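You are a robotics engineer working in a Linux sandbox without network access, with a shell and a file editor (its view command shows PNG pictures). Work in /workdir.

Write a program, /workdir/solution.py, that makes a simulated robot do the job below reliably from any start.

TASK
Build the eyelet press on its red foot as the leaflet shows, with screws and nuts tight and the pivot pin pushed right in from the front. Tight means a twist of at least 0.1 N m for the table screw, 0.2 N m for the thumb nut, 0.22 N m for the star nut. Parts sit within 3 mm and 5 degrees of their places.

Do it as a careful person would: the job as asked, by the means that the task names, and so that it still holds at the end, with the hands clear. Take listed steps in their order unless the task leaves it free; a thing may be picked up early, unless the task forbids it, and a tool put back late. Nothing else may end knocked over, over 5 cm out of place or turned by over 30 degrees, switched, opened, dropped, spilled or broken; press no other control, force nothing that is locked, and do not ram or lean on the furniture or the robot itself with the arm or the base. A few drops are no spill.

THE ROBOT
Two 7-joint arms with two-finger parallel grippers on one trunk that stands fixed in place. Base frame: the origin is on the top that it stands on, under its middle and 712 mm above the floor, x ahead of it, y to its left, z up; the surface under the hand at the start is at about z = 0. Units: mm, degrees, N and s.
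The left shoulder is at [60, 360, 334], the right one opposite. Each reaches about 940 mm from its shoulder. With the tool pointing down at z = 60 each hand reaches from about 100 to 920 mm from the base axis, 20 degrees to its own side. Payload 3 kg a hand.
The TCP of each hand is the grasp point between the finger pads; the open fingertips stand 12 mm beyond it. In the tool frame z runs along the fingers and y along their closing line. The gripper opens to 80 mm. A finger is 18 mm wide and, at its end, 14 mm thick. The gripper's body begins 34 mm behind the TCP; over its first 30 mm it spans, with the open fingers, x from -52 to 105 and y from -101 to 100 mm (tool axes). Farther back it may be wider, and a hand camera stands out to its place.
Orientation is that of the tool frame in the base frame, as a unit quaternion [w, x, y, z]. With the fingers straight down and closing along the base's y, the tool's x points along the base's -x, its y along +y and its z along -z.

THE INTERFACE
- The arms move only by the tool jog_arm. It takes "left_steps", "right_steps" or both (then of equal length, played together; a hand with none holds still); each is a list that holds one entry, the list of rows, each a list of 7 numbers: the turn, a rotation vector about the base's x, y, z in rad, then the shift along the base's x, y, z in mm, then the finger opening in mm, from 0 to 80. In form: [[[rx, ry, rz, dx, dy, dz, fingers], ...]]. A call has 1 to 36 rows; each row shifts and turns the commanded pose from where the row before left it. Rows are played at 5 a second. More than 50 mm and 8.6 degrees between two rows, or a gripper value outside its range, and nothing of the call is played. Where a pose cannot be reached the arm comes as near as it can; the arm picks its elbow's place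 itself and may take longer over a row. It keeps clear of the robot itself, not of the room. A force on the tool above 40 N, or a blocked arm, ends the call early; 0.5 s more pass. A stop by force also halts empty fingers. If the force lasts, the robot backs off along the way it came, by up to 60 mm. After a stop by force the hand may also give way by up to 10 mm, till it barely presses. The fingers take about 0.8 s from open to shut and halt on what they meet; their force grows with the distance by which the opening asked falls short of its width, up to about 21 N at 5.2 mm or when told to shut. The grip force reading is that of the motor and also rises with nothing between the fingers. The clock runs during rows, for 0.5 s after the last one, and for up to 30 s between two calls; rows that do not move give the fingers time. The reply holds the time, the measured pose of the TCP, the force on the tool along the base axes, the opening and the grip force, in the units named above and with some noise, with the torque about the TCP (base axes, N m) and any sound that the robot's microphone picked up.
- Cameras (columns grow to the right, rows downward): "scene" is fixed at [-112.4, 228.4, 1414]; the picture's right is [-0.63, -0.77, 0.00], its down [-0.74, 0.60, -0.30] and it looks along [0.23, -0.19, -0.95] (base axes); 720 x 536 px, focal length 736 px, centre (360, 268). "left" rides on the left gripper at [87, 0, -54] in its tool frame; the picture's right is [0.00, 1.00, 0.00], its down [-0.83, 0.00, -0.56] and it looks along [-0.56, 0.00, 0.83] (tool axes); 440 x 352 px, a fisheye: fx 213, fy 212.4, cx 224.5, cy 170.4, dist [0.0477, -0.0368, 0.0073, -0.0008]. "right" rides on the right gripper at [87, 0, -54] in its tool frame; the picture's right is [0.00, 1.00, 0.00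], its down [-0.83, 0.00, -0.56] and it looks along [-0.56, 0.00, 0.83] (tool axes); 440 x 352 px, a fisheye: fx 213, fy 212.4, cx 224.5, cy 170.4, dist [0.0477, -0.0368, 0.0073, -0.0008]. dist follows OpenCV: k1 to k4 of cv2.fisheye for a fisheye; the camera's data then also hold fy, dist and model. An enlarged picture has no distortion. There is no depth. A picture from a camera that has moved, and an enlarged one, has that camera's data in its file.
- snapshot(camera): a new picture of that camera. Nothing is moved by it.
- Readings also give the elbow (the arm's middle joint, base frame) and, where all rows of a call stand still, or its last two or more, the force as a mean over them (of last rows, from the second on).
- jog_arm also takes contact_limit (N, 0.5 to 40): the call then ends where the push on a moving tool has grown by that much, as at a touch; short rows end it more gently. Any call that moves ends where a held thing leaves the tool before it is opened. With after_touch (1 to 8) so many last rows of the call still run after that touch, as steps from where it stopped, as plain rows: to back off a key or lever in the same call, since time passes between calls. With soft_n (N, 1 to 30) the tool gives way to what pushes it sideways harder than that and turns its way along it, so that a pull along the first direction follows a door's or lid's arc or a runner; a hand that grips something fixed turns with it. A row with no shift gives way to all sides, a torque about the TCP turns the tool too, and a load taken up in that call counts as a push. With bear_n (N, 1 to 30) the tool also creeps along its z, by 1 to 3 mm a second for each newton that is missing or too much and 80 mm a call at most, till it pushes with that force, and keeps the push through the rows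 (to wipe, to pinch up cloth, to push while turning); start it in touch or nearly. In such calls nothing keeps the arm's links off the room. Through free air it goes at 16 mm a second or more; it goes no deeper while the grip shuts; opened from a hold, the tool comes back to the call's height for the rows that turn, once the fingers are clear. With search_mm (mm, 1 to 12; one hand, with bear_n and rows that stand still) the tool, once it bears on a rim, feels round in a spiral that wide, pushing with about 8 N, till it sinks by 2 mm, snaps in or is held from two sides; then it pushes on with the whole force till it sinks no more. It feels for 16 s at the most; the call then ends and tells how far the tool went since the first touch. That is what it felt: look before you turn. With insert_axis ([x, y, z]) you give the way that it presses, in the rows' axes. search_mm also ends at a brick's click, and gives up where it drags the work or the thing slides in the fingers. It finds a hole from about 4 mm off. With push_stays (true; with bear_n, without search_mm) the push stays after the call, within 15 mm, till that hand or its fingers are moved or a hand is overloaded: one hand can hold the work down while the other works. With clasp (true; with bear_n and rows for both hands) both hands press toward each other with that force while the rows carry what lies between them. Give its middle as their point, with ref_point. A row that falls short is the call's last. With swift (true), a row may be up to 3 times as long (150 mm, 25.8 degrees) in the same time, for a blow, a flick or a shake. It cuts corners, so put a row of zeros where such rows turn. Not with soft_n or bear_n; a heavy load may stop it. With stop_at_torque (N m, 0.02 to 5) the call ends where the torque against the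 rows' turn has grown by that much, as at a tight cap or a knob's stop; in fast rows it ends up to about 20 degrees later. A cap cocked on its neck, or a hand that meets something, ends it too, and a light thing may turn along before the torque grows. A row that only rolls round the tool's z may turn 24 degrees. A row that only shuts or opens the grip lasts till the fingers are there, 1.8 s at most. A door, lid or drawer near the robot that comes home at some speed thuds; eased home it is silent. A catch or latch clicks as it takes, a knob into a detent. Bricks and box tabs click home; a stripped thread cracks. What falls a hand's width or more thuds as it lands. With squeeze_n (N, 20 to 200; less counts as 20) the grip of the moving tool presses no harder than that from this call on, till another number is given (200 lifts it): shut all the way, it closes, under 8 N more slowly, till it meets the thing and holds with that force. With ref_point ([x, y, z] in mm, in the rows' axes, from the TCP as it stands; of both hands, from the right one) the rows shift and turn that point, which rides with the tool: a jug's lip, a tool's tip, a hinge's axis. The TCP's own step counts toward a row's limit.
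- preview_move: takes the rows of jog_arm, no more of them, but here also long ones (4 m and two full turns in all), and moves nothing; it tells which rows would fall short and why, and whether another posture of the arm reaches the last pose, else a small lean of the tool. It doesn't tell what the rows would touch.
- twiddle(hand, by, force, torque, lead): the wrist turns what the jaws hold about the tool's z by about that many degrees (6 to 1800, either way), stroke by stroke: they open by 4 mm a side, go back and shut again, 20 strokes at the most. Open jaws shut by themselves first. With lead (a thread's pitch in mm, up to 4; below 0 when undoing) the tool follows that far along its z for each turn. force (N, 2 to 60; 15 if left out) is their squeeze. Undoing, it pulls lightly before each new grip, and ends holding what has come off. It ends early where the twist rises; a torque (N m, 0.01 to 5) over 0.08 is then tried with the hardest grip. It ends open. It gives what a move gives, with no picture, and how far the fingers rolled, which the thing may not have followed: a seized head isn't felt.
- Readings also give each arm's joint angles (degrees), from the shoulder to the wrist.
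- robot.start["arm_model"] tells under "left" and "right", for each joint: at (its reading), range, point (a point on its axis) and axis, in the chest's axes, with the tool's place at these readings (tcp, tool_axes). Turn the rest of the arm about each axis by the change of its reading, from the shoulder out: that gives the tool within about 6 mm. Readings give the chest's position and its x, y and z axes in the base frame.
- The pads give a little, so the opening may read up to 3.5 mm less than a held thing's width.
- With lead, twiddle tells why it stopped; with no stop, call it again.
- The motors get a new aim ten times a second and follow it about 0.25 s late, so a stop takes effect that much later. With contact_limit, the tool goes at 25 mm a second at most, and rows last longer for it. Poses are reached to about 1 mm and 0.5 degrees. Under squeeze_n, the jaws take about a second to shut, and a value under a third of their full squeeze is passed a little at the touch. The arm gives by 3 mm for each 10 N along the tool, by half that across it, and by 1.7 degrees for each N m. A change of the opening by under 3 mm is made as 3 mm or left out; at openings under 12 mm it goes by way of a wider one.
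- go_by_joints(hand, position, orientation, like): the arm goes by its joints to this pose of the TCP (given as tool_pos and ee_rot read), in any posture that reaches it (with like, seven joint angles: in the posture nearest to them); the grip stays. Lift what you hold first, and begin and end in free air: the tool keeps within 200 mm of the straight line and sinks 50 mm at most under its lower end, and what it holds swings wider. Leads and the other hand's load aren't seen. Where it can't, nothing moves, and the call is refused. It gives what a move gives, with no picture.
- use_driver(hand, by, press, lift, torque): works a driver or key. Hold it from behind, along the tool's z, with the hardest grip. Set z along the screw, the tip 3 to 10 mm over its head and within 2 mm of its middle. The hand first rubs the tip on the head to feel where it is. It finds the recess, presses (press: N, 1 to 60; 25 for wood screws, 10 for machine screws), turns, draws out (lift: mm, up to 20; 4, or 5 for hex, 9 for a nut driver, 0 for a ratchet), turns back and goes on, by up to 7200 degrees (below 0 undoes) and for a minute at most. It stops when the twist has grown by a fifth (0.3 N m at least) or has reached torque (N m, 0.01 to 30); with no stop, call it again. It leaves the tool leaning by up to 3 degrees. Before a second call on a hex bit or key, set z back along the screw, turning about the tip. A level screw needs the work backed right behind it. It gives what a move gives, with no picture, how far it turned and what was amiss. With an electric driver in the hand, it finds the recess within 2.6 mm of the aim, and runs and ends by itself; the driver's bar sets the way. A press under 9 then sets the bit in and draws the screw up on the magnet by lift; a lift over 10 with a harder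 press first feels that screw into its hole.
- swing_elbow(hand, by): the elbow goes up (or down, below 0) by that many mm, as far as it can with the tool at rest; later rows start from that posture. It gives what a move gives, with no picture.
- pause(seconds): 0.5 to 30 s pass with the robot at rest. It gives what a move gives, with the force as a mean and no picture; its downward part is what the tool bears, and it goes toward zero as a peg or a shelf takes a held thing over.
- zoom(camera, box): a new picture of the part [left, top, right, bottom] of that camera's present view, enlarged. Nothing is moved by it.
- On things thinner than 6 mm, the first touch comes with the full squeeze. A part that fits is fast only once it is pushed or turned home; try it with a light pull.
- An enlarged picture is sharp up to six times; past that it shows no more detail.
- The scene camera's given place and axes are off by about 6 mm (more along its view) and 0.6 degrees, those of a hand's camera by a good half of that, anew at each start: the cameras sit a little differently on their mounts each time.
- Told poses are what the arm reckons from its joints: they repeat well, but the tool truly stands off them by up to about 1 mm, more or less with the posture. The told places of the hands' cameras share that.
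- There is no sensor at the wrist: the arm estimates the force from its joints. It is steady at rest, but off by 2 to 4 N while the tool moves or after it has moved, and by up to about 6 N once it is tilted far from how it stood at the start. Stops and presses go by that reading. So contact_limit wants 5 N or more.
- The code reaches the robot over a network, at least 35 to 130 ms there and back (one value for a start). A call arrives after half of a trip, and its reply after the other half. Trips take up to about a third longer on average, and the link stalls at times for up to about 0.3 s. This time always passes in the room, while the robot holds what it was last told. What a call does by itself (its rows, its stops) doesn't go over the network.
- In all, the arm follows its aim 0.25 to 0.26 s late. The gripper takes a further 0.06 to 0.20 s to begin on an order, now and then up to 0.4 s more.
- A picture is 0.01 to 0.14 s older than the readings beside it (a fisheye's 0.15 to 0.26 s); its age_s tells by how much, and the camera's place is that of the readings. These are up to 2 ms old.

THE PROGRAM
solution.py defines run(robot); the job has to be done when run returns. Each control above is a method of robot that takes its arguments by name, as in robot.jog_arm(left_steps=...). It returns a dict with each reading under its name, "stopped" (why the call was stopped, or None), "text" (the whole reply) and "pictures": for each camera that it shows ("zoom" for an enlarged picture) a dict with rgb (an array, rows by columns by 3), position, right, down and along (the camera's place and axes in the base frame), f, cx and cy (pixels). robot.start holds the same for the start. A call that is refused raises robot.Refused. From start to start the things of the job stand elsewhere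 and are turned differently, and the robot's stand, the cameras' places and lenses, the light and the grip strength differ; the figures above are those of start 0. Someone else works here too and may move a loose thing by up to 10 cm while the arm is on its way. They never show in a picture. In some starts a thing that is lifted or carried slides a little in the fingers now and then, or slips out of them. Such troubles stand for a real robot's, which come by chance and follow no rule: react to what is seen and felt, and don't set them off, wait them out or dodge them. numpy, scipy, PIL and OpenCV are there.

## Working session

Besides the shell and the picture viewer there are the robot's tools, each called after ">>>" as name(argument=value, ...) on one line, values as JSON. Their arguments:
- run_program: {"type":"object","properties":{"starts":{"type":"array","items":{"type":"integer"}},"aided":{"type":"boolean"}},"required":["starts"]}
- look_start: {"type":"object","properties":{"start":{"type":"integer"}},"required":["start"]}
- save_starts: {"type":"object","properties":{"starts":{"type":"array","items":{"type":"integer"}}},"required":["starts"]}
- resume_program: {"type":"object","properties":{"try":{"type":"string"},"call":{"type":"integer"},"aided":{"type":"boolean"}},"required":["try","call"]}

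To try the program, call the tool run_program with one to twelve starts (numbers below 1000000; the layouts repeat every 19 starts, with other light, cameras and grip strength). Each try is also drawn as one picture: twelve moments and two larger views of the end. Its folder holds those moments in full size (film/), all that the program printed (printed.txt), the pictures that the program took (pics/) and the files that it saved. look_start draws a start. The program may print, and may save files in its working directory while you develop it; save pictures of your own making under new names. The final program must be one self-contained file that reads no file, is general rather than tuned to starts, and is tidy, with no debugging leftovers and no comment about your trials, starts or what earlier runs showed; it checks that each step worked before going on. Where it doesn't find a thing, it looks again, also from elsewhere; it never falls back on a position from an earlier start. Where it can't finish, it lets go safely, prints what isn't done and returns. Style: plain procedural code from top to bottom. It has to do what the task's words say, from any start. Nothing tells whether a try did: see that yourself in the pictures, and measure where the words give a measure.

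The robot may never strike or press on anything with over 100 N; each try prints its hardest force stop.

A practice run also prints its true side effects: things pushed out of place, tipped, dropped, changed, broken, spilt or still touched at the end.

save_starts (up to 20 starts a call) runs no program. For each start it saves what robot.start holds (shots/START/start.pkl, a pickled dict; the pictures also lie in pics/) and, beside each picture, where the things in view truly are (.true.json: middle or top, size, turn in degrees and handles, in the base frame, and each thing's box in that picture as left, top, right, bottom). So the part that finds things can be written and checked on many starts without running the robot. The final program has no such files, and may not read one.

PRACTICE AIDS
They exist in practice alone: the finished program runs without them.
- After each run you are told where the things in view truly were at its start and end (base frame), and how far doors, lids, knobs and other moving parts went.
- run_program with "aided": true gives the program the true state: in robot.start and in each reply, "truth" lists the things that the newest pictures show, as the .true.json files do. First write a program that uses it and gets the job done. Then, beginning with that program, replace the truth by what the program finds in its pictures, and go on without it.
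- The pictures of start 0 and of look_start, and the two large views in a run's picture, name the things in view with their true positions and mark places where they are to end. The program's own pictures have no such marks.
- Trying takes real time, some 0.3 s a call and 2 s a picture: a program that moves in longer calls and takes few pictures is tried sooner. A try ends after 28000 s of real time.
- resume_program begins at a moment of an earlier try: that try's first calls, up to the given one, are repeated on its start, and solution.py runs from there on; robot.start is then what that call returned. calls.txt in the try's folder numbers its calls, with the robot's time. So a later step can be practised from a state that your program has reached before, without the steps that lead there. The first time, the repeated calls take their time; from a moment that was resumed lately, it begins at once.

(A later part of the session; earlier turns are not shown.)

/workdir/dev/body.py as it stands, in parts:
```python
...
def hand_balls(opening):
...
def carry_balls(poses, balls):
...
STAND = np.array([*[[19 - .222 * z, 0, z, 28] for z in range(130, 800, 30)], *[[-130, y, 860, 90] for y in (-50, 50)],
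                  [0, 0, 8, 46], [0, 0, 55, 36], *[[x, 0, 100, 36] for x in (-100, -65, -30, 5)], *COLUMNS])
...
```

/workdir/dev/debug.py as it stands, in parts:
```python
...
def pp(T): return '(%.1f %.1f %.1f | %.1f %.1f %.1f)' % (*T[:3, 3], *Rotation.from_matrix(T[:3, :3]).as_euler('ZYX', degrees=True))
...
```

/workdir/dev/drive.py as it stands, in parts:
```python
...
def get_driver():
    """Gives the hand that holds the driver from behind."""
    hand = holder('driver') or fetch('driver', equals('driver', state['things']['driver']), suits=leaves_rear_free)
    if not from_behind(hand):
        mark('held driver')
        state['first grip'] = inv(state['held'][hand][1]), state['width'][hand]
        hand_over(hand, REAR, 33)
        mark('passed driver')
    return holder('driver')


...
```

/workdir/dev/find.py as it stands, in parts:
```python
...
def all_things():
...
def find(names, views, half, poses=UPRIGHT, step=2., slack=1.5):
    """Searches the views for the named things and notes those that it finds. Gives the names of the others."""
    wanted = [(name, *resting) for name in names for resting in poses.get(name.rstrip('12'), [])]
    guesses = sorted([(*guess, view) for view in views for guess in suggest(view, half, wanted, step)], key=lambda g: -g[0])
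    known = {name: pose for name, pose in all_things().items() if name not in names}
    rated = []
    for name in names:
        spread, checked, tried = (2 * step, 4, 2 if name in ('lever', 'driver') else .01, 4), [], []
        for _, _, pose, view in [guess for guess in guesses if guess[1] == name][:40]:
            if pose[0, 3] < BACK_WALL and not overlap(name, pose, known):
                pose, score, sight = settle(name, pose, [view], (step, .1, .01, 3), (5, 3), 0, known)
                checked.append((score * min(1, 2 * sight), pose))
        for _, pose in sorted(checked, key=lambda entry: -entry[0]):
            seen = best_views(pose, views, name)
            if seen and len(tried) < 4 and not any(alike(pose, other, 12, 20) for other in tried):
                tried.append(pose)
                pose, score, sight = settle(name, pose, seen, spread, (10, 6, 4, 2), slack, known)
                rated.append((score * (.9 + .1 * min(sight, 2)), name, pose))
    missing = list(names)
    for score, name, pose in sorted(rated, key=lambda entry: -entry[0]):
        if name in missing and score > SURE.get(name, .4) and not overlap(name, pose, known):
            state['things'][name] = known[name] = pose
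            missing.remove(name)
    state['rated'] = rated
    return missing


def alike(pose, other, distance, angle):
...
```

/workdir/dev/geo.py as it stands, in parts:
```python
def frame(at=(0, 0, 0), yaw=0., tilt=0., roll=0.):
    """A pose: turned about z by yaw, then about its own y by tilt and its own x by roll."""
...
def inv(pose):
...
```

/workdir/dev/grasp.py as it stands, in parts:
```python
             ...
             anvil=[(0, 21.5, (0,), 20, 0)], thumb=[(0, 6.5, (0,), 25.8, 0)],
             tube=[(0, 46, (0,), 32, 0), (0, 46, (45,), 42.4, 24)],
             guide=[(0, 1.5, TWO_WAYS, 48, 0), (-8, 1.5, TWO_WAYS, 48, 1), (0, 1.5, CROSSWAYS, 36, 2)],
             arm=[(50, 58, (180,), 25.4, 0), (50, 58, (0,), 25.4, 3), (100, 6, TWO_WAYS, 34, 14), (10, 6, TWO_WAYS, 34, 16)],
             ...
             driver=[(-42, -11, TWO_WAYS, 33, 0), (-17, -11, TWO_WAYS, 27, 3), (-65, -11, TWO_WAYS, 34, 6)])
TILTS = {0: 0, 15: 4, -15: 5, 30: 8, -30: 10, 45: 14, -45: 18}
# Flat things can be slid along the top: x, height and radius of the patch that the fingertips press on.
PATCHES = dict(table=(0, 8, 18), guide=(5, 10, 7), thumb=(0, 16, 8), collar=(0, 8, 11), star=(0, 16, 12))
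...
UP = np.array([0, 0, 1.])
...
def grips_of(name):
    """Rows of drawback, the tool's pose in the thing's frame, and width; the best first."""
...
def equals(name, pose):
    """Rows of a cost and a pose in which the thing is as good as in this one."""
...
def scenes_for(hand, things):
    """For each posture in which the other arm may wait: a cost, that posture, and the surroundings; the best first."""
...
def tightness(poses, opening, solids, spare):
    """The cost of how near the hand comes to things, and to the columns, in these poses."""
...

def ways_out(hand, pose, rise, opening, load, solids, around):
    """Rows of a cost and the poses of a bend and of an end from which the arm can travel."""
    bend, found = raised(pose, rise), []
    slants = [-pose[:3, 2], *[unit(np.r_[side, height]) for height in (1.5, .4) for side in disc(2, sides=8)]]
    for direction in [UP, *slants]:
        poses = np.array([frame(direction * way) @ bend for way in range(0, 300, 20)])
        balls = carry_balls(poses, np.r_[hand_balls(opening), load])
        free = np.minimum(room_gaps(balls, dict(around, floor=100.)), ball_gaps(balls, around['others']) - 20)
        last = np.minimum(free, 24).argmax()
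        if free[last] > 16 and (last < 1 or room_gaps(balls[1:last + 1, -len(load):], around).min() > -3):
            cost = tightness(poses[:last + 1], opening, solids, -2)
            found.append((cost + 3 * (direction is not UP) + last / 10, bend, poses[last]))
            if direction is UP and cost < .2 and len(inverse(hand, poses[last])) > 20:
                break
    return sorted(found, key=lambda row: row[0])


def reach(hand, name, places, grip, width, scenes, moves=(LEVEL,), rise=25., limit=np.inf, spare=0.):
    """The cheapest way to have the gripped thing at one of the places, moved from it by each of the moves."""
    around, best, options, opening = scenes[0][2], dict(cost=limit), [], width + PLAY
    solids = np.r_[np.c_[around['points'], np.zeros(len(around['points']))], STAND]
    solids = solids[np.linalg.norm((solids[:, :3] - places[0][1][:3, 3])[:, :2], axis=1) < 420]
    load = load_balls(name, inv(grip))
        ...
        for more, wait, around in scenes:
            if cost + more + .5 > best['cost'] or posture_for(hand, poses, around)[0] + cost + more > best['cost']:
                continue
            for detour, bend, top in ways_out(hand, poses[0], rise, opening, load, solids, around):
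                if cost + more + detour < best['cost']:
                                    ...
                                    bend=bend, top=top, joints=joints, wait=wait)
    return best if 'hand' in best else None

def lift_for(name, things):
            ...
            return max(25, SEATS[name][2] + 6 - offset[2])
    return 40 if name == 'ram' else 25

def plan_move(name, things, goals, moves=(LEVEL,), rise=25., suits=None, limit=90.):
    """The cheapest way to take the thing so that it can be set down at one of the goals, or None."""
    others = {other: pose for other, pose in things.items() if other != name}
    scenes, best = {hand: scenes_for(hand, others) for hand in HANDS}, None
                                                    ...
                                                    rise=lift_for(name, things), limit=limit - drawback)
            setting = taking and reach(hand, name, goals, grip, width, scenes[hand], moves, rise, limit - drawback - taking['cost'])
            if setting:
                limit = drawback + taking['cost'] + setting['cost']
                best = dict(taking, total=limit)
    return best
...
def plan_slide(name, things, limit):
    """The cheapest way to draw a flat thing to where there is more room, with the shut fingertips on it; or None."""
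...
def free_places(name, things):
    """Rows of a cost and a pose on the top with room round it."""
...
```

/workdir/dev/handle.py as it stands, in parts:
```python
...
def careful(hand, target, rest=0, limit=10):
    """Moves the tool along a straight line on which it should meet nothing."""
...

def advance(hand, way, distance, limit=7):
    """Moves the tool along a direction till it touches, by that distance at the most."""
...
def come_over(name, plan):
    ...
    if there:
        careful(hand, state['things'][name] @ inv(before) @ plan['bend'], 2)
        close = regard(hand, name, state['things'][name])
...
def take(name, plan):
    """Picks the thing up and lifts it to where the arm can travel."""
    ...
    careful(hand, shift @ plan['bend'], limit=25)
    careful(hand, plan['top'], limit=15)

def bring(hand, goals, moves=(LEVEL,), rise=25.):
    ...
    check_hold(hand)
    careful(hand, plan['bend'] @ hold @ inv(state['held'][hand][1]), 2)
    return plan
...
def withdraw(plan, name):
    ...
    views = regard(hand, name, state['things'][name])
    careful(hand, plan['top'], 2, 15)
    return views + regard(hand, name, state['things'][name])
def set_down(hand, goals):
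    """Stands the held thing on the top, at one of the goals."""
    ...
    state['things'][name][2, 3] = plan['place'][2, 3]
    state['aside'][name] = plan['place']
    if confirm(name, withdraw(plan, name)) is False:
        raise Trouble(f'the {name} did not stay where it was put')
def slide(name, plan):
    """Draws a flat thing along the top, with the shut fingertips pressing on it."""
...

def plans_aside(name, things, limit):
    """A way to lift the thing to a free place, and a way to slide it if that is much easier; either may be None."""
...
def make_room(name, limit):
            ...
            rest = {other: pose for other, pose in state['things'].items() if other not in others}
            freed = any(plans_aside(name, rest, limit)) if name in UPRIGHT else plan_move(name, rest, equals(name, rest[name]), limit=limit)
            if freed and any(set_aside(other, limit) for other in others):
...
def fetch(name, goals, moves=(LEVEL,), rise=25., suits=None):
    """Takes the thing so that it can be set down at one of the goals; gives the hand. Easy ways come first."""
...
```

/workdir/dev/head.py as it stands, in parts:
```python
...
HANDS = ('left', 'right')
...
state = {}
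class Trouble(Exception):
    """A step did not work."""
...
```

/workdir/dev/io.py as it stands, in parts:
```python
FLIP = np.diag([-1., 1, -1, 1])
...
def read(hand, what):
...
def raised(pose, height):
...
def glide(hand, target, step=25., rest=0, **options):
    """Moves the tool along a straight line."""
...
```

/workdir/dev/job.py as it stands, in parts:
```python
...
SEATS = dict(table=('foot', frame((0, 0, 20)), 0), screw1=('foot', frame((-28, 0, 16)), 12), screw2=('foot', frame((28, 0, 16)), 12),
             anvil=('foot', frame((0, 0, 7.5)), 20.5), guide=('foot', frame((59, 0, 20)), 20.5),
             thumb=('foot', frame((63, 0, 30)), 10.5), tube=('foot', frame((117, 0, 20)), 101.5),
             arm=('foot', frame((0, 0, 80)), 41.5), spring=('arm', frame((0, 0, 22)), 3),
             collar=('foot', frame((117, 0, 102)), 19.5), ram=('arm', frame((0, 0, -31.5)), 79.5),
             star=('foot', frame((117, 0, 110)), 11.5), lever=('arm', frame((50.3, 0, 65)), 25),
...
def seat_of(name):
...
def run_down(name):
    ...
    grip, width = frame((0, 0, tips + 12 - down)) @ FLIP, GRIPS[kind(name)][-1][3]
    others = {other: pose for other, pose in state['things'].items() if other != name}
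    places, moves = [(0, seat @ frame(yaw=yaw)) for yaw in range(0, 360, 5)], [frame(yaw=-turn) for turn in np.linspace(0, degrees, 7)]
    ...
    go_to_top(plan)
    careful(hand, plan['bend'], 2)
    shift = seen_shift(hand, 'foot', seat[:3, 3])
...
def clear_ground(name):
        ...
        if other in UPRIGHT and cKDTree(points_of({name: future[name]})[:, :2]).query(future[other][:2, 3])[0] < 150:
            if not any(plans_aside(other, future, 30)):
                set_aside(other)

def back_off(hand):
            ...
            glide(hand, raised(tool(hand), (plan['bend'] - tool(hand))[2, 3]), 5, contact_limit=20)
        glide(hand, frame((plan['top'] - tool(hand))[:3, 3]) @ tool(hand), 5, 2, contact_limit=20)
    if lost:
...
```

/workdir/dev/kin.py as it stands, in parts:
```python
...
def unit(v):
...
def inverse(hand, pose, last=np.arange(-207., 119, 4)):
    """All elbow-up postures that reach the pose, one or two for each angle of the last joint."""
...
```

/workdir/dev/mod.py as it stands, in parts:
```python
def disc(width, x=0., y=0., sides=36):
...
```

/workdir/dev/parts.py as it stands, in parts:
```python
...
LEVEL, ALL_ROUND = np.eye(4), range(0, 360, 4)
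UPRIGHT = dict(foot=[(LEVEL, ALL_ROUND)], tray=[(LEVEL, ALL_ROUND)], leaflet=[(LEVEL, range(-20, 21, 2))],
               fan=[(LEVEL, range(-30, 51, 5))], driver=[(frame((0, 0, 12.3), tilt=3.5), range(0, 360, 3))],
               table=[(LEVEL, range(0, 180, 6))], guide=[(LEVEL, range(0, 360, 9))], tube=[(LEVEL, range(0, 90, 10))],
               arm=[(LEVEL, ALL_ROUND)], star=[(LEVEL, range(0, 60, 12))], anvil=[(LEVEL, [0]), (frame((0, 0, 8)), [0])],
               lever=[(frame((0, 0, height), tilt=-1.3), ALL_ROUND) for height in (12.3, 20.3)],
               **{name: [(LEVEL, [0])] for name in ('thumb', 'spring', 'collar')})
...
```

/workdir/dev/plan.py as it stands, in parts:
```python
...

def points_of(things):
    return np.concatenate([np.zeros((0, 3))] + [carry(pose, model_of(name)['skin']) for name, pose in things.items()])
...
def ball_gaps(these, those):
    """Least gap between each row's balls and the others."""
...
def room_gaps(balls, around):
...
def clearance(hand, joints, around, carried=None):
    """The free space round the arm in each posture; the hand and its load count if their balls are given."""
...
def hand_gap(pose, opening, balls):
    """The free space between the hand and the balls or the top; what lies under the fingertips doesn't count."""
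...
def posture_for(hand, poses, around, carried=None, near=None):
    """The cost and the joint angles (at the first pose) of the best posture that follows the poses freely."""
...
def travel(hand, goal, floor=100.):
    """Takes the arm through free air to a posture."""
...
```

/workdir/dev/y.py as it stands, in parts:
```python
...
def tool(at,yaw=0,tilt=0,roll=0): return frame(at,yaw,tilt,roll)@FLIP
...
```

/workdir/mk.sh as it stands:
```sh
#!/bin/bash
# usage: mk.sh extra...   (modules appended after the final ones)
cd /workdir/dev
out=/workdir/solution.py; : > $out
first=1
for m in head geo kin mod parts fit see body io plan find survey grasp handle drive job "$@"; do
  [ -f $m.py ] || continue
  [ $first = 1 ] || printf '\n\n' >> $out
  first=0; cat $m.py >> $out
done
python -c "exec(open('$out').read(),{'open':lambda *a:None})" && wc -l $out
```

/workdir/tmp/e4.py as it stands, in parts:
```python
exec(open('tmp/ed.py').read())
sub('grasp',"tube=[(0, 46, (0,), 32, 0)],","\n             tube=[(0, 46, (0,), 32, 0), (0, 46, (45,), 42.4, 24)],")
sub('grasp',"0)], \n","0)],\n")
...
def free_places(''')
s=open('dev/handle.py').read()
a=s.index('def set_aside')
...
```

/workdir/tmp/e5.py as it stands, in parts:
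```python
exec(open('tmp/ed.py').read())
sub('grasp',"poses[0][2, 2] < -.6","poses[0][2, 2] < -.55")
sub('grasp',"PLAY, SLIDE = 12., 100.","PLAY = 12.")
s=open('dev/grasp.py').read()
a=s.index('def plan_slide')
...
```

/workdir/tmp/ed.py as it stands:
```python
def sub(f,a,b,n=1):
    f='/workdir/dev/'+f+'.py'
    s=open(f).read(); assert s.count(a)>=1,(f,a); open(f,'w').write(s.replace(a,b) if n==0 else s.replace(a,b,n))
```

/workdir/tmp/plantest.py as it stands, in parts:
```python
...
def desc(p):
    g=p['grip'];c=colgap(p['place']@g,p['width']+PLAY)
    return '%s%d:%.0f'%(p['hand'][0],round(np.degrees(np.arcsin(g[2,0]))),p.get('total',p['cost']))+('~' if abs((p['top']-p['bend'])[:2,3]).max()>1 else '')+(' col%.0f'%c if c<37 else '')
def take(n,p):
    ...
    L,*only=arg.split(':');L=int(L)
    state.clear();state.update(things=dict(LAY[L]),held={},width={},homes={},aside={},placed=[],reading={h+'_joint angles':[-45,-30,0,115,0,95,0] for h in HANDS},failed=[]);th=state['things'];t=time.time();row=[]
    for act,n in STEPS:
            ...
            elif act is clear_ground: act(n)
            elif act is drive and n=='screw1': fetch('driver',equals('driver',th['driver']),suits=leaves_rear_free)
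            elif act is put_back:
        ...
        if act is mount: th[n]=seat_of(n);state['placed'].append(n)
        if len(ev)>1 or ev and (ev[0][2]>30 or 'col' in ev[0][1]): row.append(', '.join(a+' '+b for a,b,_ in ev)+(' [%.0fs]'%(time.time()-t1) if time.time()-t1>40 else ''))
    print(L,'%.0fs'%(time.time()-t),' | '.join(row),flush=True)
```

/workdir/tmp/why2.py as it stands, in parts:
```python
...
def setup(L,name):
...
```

View /workdir/tmp/a.png

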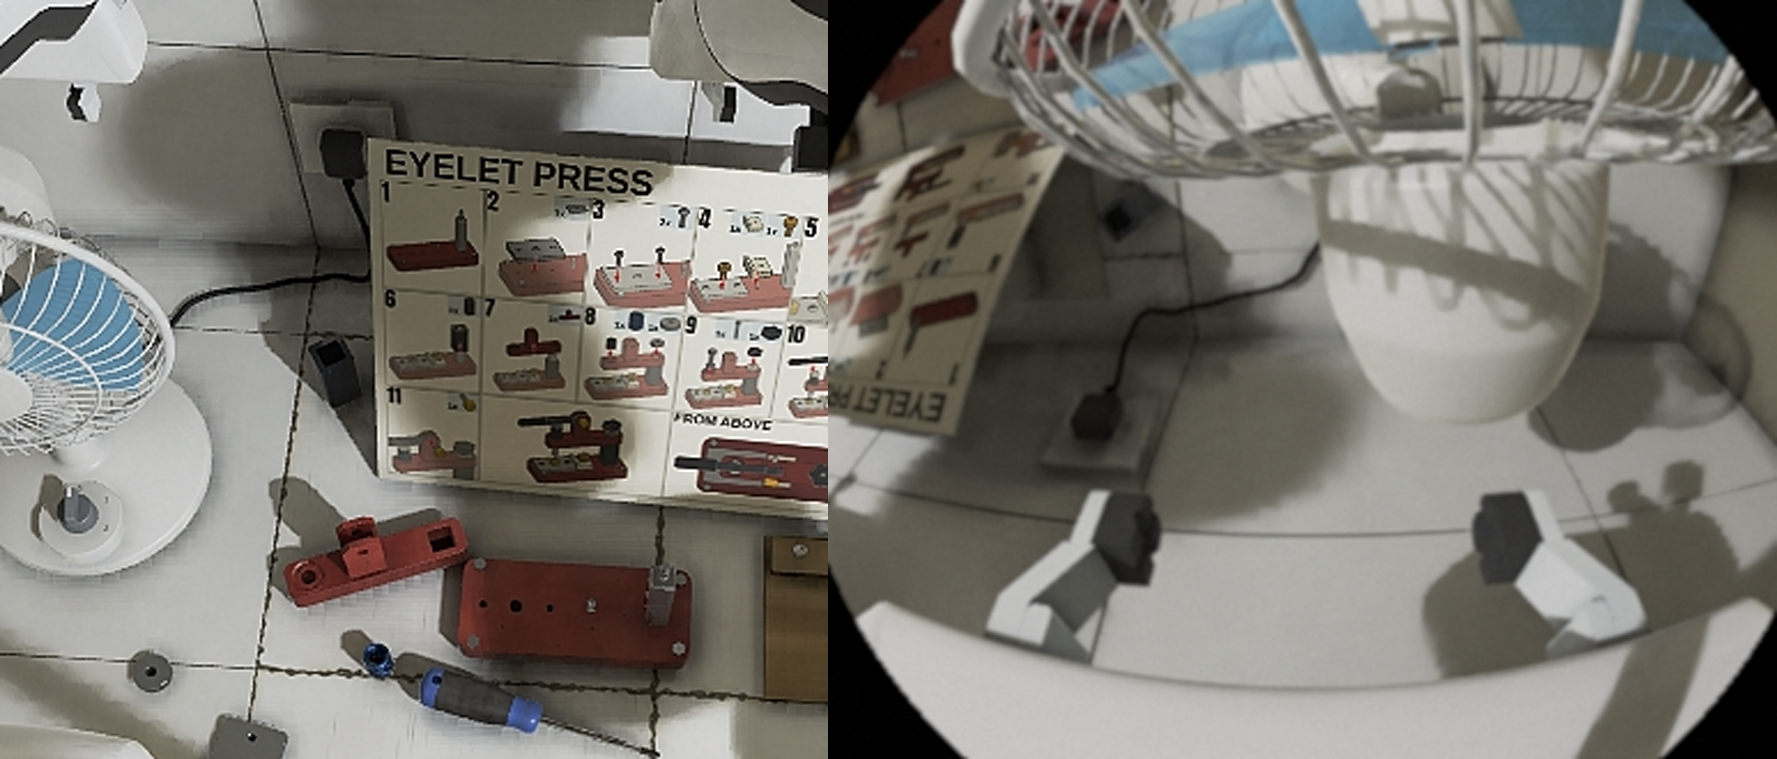

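```bash
cd /workdir; export OMP_NUM_THREADS=1; cat > tmp/e6.py <<'E'
exec(open('tmp/ed.py').read())
s=open('dev/grasp.py').read()
a=s.index('def ways_out');b=s.index('def reach')
s=s[:a]+'''def ways_out(bend):
    """Rows of a cost, a sidestep and a direction in which the hand may leave from just above a grip; the best first."""
    slants = [-bend[:3, 2], *[unit(np.r_[side, height]) for height in (1.5, .4) for side in disc(2, sides=8)]]
    return [(0, LEVEL, UP), *[(3, LEVEL, slant) for slant in slants], *[(10, frame((*side, 0)), UP) for side in disc(100, sides=8)]]


def way_out(bend, sidestep, direction, opening, load, solids, around):
    """The cost of a way out, and the pose at its end, from which the arm can travel."""
    poses = np.array([frame(direction * way) @ sidestep @ bend for way in range(0, 300, 20)])
    balls = carry_balls(poses, np.r_[hand_balls(opening), load])
    free = np.minimum(room_gaps(balls, dict(around, floor=100.)), ball_gaps(balls, around['others']) - 20)
    last = np.minimum(free, 24).argmax()
    if free[last] < 16 or last > 0 and room_gaps(balls[int(sidestep is LEVEL):last + 1, -len(load):], around).min() < -3:
        return np.inf, None
    return tightness([(bend + poses[0]) / 2, *poses[:last + 1]], opening, solids, 0) + last / 10, poses[last]


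'''+s[b:]
a=s.index("            for detour, bend, top in ways_out");b=s.index("    return best if 'hand' in best")
s=s[:a]+'''            for detour, sidestep, direction in ways_out(bend):
                if cost + more + least + detour > best['cost']:
                    break
                squeeze, top = way_out(bend, sidestep, direction, opening, load, solids, around)
                total, corner = cost + more + detour + squeeze, sidestep @ bend
                if total + least < best['cost']:
                    effort, joints = posture_for(hand, [*np.linspace(top, corner, 3), *poses], around)
                    if total + effort < best['cost']:
                        best = dict(cost=total + effort, hand=hand, place=place, grip=grip, width=width, bend=bend, top=top,
                                    corners=[] if sidestep is LEVEL else [corner], joints=joints, wait=wait)
'''+s[b:]
s=s.replace("""            if cost + more + .5 > best['cost'] or posture_for(hand, poses, around)[0] + cost + more > best['cost']:
                continue
""","""            if cost + more + .5 > best['cost']:
                break
            least, bend = posture_for(hand, poses, around)[0], raised(poses[0], rise)
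""")
s=s.replace("""            setting = taking and reach(hand, name, goals, grip, width, scenes[hand], moves, rise, limit - drawback - taking['cost'])
""","""            setting = taking and (reach(hand, name, goals, grip, width, scenes[hand], moves, rise, limit - drawback - taking['cost'])
                                  if goals else dict(cost=0))
""")
s=s.replace("return 40 if name == 'ram' else 25","return dict(ram=40, tube=18).get(name, 25)")
open('dev/grasp.py','w').write(s)
sub('drive',"fetch('driver', equals('driver', state['things']['driver']), suits","fetch('driver', [], suits")
sub('handle',"plan_move(name, rest, equals(name, rest[name]), limit=limit)","plan_move(name, rest, [], limit=limit)")
sub('handle',"def advance(",'''def go_in(plan, bend):
    for pose in [*plan['corners'], bend]:
        careful(plan['hand'], pose, 2)


def go_out(plan):
    for pose in [*plan['corners'], plan['top']]:
        careful(plan['hand'], pose, 2, 15)


def advance(''')
sub('handle',"careful(hand, state['things'][name] @ inv(before) @ plan['bend'], 2)","go_in(plan, state['things'][name] @ inv(before) @ plan['bend'])")
sub('handle',"careful(hand, plan['top'], limit=15)","go_out(plan)")
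sub('handle',"careful(hand, plan['bend'] @ hold @ inv(state['held'][hand][1]), 2)","go_in(plan, plan['bend'] @ hold @ inv(state['held'][hand][1]))")
sub('handle',"careful(hand, plan['top'], 2, 15)","go_out(plan)",0)
sub('job',"    careful(hand, plan['bend'], 2)","    go_in(plan, plan['bend'])")
sub('job',"""        glide(hand, frame((plan['top'] - tool(hand))[:3, 3]) @ tool(hand), 5, 2, contact_limit=20)""","""        for pose in [*plan['corners'], plan['top']]:
            if pose[2, 3] > tool(hand)[2, 3] - 10:
                glide(hand, frame((pose - tool(hand))[:3, 3]) @ tool(hand), 5, 2, contact_limit=20)""")
E
python tmp/e6.py; sed -i "s/fetch('driver',equals('driver',th\['driver'\])/fetch('driver',[]/" tmp/plantest.py; python tmp/plantest.py 1:tube 17:driver; python tmp/why4.py | grep -v "None$"
```

```text
1 11s tube FAIL no way to take the tube
17 6s driver take l30:25~ col36, driver down (440 400):5, driver take l0:1 | driver down (219 -280):46
(452.0 -11.6 0.2 | -3.9 0.0 -0.0) (450.2 439.8 -0.3 | -0.3 -0.0 0.0)
```

```bash
cd /workdir; export OMP_NUM_THREADS=1; cat > tmp/why5.py <<'E'
__name__='x';exec(open('tmp/why2.py').read())
th=setup(1,'tube');name='tube'
others={k:v for k,v in th.items() if k!=name};P=points_of(others);solids=np.r_[np.c_[P,np.zeros(len(P))],STAND]
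for h,yaw,tilt in (('right',122,15),('left',122,15),('right',-58,-15)):
    ar=scenes_for(h,others)[0][2]
    grip=frame((0,0,46+12*np.cos(np.radians(tilt))+10*abs(np.sin(np.radians(tilt)))),0,tilt)@FLIP;pl=frame(th[name][:3,3],yaw);T=pl@grip;bend=raised(T,18);print(h,yaw,tilt,hand_gap(bend,44,solids))
    for side in [*disc(100,sides=8)[:3],*disc(60,sides=8)[:3]]:
        ps=[frame((*side,z))@bend for z in range(0,240,30)]
        print('  ',side.round(),[round(hand_gap(p,44,solids)) for p in ps],[round(clearance(h,inverse(h,p),ar).max()) if len(inverse(h,p)) else None for p in ps])
E
python tmp/why5.py
```

```text
right 122 15 2.015820578875791
   [50.  0.] [0, 2, 9, 9, 14, 15, 15, 15] [None, None, None, None, None, None, None, None]
   [35. 35.] [15, 15, 15, 13, 14, 15, 15, 15] [None, None, None, None, None, None, None, None]
   [ 0. 50.] [14, 7, 7, 14, 15, 15, 15, 15] [None, None, None, None, None, None, None, None]
   [30.  0.] [1, 10, 2, 0, 0, 15, 15, 15] [None, None, None, None, None, None, None, None]
   [21. 21.] [15, 14, 2, 0, 3, 15, 15, 15] [None, None, None, None, None, None, None, None]
   [ 0. 30.] [12, 2, 0, 2, 9, 15, 15, 15] [None, None, None, None, None, None, None, None]
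left 122 15 2.015820578875791
   [50.  0.] [0, 2, 9, 9, 14, 15, 15, 15] [-14, -18, -12, -8, 9, 28, 40, 40]
   [35. 35.] [15, 15, 15, 13, 14, 15, 15, 15] [-37, -34, -39, -27, -10, 8, 28, 40]
   [ 0. 50.] [14, 7, 7, 14, 15, 15, 15, 15] [3, 7, -45, -39, -22, 0, 24, 40]
   [30.  0.] [1, 10, 2, 0, 0, 15, 15, 15] [-4, -29, -22, -10, 0, 19, 40, 40]
   [21. 21.] [15, 14, 2, 0, 3, 15, 15, 15] [1, -34, -34, -25, -11, 11, 28, 40]
   [ 0. 30.] [12, 2, 0, 2, 9, 15, 15, 15] [8, 15, -38, -26, -15, 6, 29, 40]
right -58 -15 10.661315921655389
   [50.  0.] [0, 2, 9, 15, 10, 15, 15, 15] [None, None, None, None, None, None, None, None]
   [35. 35.] [15, 15, 15, 15, 4, 3, 11, 15] [None, None, None, None, None, None, None, None]
   [ 0. 50.] [7, 6, 7, 5, 0, 0, 0, 11] [None, None, None, None, None, None, None, None]
   [30.  0.] [1, 10, 12, 9, 15, 15, 15, 15] [None, None, None, None, None, None, None, None]
   [21. 21.] [15, 15, 15, 15, 15, 15, 15, 15] [None, None, None, None, None, None, None, None]
   [ 0. 30.] [15, 15, 10, 11, 7, 8, 10, 11] [None, None, None, None, None, None, None, None]
```

```bash
cd /workdir; export OMP_NUM_THREADS=1; cat > tmp/why4.py <<'E'
__name__='x';exec(open('tmp/why2.py').read())
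th=setup(1,'tube');name='tube'
others={k:v for k,v in th.items() if k!=name};P=points_of(others);solids=np.r_[np.c_[P,np.zeros(len(P))],STAND]
sc={h:scenes_for(h,others) for h in HANDS}
for yaw in range(-148,180,45):
  for tilt in (0,8,-8,15,-15,22,-22):
   for x in (0,10,-10):
    for roll in (0,12,-12):
     grip=frame((x,0,46+12*np.cos(np.radians(tilt))+10*abs(np.sin(np.radians(tilt)))),0,tilt,roll)@FLIP;pl=frame(th[name][:3,3],yaw);T=pl@grip
     if roll: continue
     g=[round(hand_gap(raised(T,z),44,solids)) for z in (0,10,18)]
     if min(g)<2: continue
     r=[]
     for h in HANDS:
        q=inverse(h,T);c=len(q) and clearance(h,q,sc[h][0][2]).max()
        if c>0:
            p=reach(h,name,[(0,pl)],grip,32,sc[h],rise=18)
            if p: r.append('%s cl%.0f %.0f %s %s'%(h[0],c,p['cost'],(p['top']-p['bend'])[:3,3].round(),p['joints'].round()))
     if r: print(yaw,tilt,x,g,*r)
E
python tmp/why4.py
```

```text
-103 0 -10 [6, 5, 4] r cl9 40 [  0.   0. 160.] [  33.   57.   36.   52.  -31.   79. -195.]
-103 -8 0 [5, 4, 3] r cl19 34 [-50.   0. 220.] [  42.   50.   26.   51.  -22.   91. -195.]
-58 0 -10 [8, 10, 7] r cl11 26 [  0.   0. 200.] [ 61.  50. -17.  52.  13.  79. 105.]
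-58 -8 0 [7, 7, 6] r cl21 38 [  0.   0. 220.] [ 43.  56.  25.  40. -28.  91. 117.]
```

```bash
cd /workdir; export OMP_NUM_THREADS=1; python - <<'E'
exec(open('tmp/ed.py').read())
sub('grasp',"\n             tube=[(0, 46, (0,), 32, 0), (0, 46, (45,), 42.4, 24)],"," tube=[(0, 46, (0,), 32, 0)],")
sub('grasp',"45: 14, -45: 18}","45: 14, -45: 18, 8: 20, -8: 20}")
E
sed -i "s/+(' col%.0f'%c if c<37 else '')/+('^' if p['corners'] else '')+(' col%.0f'%c if c<37 else '')/; s/or 'col' in ev\[0\]\[1\]/or 'col' in ev[0][1] or '^' in ev[0][1]/" tmp/plantest.py
(python tmp/plantest.py 1 0 2 3 4 5 6 7 8 9 > tmp/pt_a.txt 2>&1 &) ; (python tmp/plantest.py 16 17 10 11 12 13 14 15 18 > tmp/pt_b.txt 2>&1 &); sleep 575
```

```text
(no output)
```

```bash
cd /workdir; for i in $(seq 56); do pgrep -f tmp/plantest.py >/dev/null || break; sleep 10; done; cat tmp/pt_a.txt tmp/pt_b.txt
```

```text
1 137s table take r45:27~ col35 | tube take r-8:64 | collar take r-15:18~ col35
0 144s star SLIDE r55:32~ to (236 -329), star take l0:8~ | pin take r15:34~
2 145s table SLIDE r40:16 to (80 144), table take r15:11~ | star take l-15:14~, star down (140 -100):3, star take l0:1
3 174s thumb take l0:23~^ | star take l-30:26~, star down (280 160):6, star take r0:4 | lever take r0:30, lever down (220 120):1, lever take r0:1 | pin take r0:33~
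4 141s guide take r-15:20~, guide down (280 220):4, guide take r-15:15 [43s] | tube take r30:18~ col37
5 169s lever take r30:36, lever down (320 100):1 | collar SLIDE r55:15~ to (238 205), collar take r-15:11 [81s] | star take l0:20~^ col34
6 77s collar take r-15:17~ col37
16 317s guide SLIDE l55:23 to (244 444), guide SLIDE r40:17 to (288 412), guide take r30:20~, guide down (380 -360):4, guide take l-15:15 [137s] | collar SLIDE l55:41~^ col31 to (107 565), collar take l45:19~ [66s]
17 256s driver take l30:25~ col36, driver down (440 400):5, driver take l0:1 | driver down (219 -280):46 | guide take r15:19, guide down (180 100):10, guide take l-15:14 | thumb take l-8:35 | collar SLIDE l55:7 to (175 -39), collar take l0:1 | star SLIDE r55:16 to (192 -501), star take r45:21~, star down (240 100):9, star take l0:14~ [49s] | pin take r15:55
10 495s guide take r-15:22~, guide down (320 220):6, collar take r0:12~, collar down (460 -420):6, arm take r0:12, arm down (280 160):12, arm take r0:12, arm down (280 160):12, arm take r0:12, arm down (280 160):12, arm take r0:12, arm down (280 160):12, arm take r0:12, arm down (280 160):12, arm take r0:12, arm down (280 160):12, arm take r0:12, arm down (280 160):12, guide FAIL no way to take the guide [415s] | star take l0:17~^ col36
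```

```bash
cd /workdir; export OMP_NUM_THREADS=1; python tmp/top.py 10 3; cat > tmp/q.py <<'E'
__name__='x';exec(open('tmp/why2.py').read())
th=setup(10,'guide');name='guide'
others={k:v for k,v in th.items() if k!=name}
for dr,grip,w in grips_of(name):
    for h in HANDS:
        p=reach(h,name,equals(name,seat_of(name)),grip,w,scenes_for(h,others),rise=26.5)
        if p: print(h,dr,pp(grip@FLIP),'%.0f'%p['cost'])
E
python tmp/q.py
```

```text
left 1 (-8.0 0.0 13.5 | 0.0 0.0 0.0) 11
right 1 (-8.0 0.0 13.5 | 0.0 0.0 0.0) 16
left 5 (0.0 0.0 15.7 | 0.0 -15.0 0.0) 1
right 5 (0.0 0.0 15.7 | 0.0 -15.0 0.0) 8
left 6 (-8.0 0.0 15.7 | 0.0 -15.0 0.0) 5
right 6 (-8.0 0.0 15.7 | 0.0 -15.0 0.0) 10
left 9 (-8.0 0.0 16.9 | 180.0 30.0 0.0) 8
right 9 (-8.0 0.0 16.9 | 180.0 30.0 0.0) 5
left 11 (-8.0 0.0 16.9 | 0.0 -30.0 0.0) 13
right 11 (-8.0 0.0 16.9 | 0.0 -30.0 0.0) 13
left 20 (0.0 0.0 14.8 | 0.0 -8.0 0.0) 10
right 20 (0.0 0.0 14.8 | 0.0 -8.0 0.0) 15
left 21 (-8.0 0.0 14.8 | 0.0 -8.0 0.0) 5
right 21 (-8.0 0.0 14.8 | 0.0 -8.0 0.0) 11
```

View /workdir/tmp/a.png

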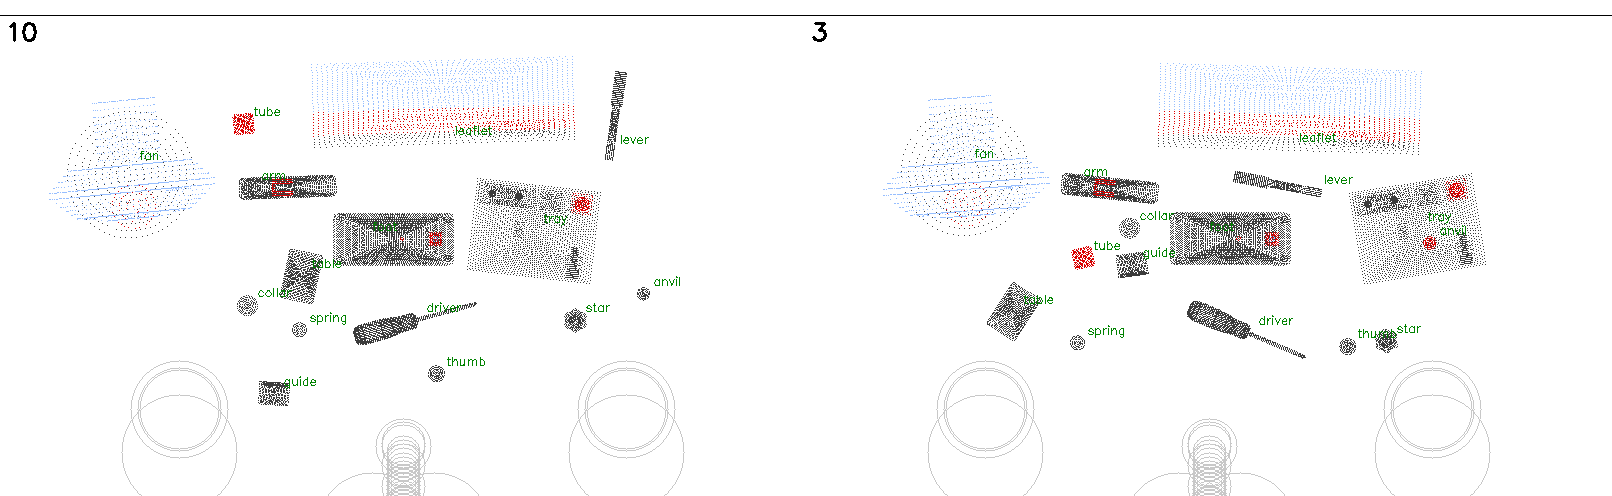

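```bash
cd /workdir; export OMP_NUM_THREADS=1; tail -n +8 tmp/pt_a.txt; tail -n +4 tmp/pt_b.txt; pkill -f tmp/plantest.py; cat > tmp/e7.py <<'E'
exec(open('tmp/ed.py').read())
sub('grasp',"if goals else dict(cost=0))","if goals else dict(cost=0, place=None))")
sub('grasp',"best = dict(taking, total=limit)","best = dict(taking, total=limit, goal=setting['place'])")
sub('survey',"aside={}, ","")
sub('handle',"    state['aside'][name] = plan['place']\n","")
s=open('dev/handle.py').read()
a=s.index('def plans_aside')
s=s[:a]+'''def plan_aside(name, things, limit, serves=bool):
    """A way to lift the thing to a free place that serves or, if that is much easier, to slide it; or None."""
    goals, lifting = free_places(name, things) if name in UPRIGHT else [], None
    for _ in range(5):
        plan = goals and plan_move(name, things, goals, limit=limit)
        if not plan or serves({**things, name: plan['goal']}):
            lifting = plan
            break
        goals = [row for row in goals if not any(alike(row[1], pose, 1, 1) for _, pose in equals(name, plan['goal']))]
    return name in PATCHES and plan_slide(name, things, plan['total'] - 15 if plan else limit) or lifting


def set_aside(name, limit, serves=bool):
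    """Gets the thing to where there is more room, if that can be done within the limit of cost."""
    plan = plan_aside(name, state['things'], limit, serves)
    if plan and 'length' in plan:
        slide(name, plan)
    elif plan:
        take(name, plan)
        set_down(plan['hand'], [(0, plan['goal']), *[(cost + 30, place) for cost, place in free_places(name, state['things'])]])
    return bool(plan)


def make_room(name, goals, limit, serves):
    """Sets aside a part that keeps the hands from this thing or from its goal, if there is one."""
    things = state['things']
    own = cKDTree(np.concatenate([points_of({name: pose}) for _, pose in [(0, things[name]), *goals[:1]]]))
    near = {other: own.query(points_of({other: pose}))[0].min() for other, pose in without(things, name, *state['placed']).items()
            if other in SEATS and other in UPRIGHT}
    for count in (1, 2):
        for first, *more in combinations(sorted((other for other in near if near[other] < 120), key=near.get)[:4], count):
            def freed(layout):
                return serves(without(layout, *more)) or plan_aside(name, without(layout, *more), limit, serves)
            if freed(without(things, first)) and set_aside(first, limit, freed):
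                return True
    return False


def fetch(name, goals, moves=(LEVEL,), rise=25., suits=None):
    """Takes the thing so that it can be set down at one of the goals; gives the hand. Easy ways come first."""
    for limit in (36, 55, 90):
        def plan_for(things):
            return plan_move(name, things, goals, moves, rise, suits, limit)
        for _ in range(4):
            plan = plan_for(state['things'])
            if plan:
                take(name, plan)
                return plan['hand']
            if not (set_aside(name, limit, plan_for) or limit > 36 and make_room(name, goals, limit, plan_for)):
                break
    raise Trouble(f'no way to take the {name}')
'''
open('dev/handle.py','w').write(s)
sub('plan',"def points_of(",'''def without(things, *names):
    return {name: pose for name, pose in things.items() if name not in names}


def points_of(''')
sub('grasp',"{other: pose for other, pose in things.items() if other != name}","without(things, name)",0)
sub('job',"{other: pose for other, pose in state['things'].items() if other != name}","without(state['things'], name)",0)
sub('drive',"{other: pose for other, pose in state['things'].items() if other != name}","without(state['things'], name)",0)
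sub('find',"{name: pose for name, pose in all_things().items() if name not in names}","without(all_things(), *names)")
sub('job',"""            if not any(plans_aside(other, future, 30)):
                set_aside(other)""","""            if not plan_aside(other, future, 30):
                set_aside(other, 55)""")
E
python tmp/e7.py; (python tmp/plantest.py 10 12 14 8 9 > tmp/pt_a.txt 2>&1 &) ; (python tmp/plantest.py 18 13 15 7 16 > tmp/pt_b.txt 2>&1 &); sleep 570; cat tmp/pt_a.txt tmp/pt_b.txt
```

```text
7 150s table SLIDE r20:16 to (285 174), table take r15:7 | thumb take l-30:22~, thumb down (220 40):5, thumb take r0:5 | star take l-8:28~ col37 | pin take r15:32~
11 133s 
10 182s guide take r-15:23~, guide down (300 200):1, guide take r-15:14 [88s] | star take l0:17~^ col36
12 180s star SLIDE r55:35~ to (231 -352), star take l0:10~ | pin take r0:41~
18 195s guide take r-15:21~, guide down (280 220):4, guide take l-15:26~ [96s] | lever take l45:35, lever down (140 -20):1
13 74s star take l-8:33~ col35 | pin take r15:33~
15 90s collar take r-15:34~ col29
7 160s table SLIDE r20:16 to (285 174), table take r15:7 | thumb take l-30:22~, thumb down (220 40):1, thumb take r0:5 | star take l-8:28~ col37 | pin take r15:32~
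```

```bash
cd /workdir; sleep 200; tail -n +3 tmp/pt_a.txt; tail -n +5 tmp/pt_b.txt; pkill -f tmp/plantest.py; rm -rf dev_old1; cp -r dev dev_old3; ./mk.sh debug step t2; python -m pyflakes solution.py 2>/dev/null | grep -v "redefinition\|imported" | head
```

```text
14 304s tube take r0:8, tube down (500 240):1, table take r15:7 | guide SLIDE l55:21 to (151 184), guide take r-15:13, guide down (240 160):10, guide take l-15:20~ [137s] | collar SLIDE r55:17~ to (268 275), collar take r15:7 [52s] | star take l-8:31~
2046 /workdir/solution.py
```

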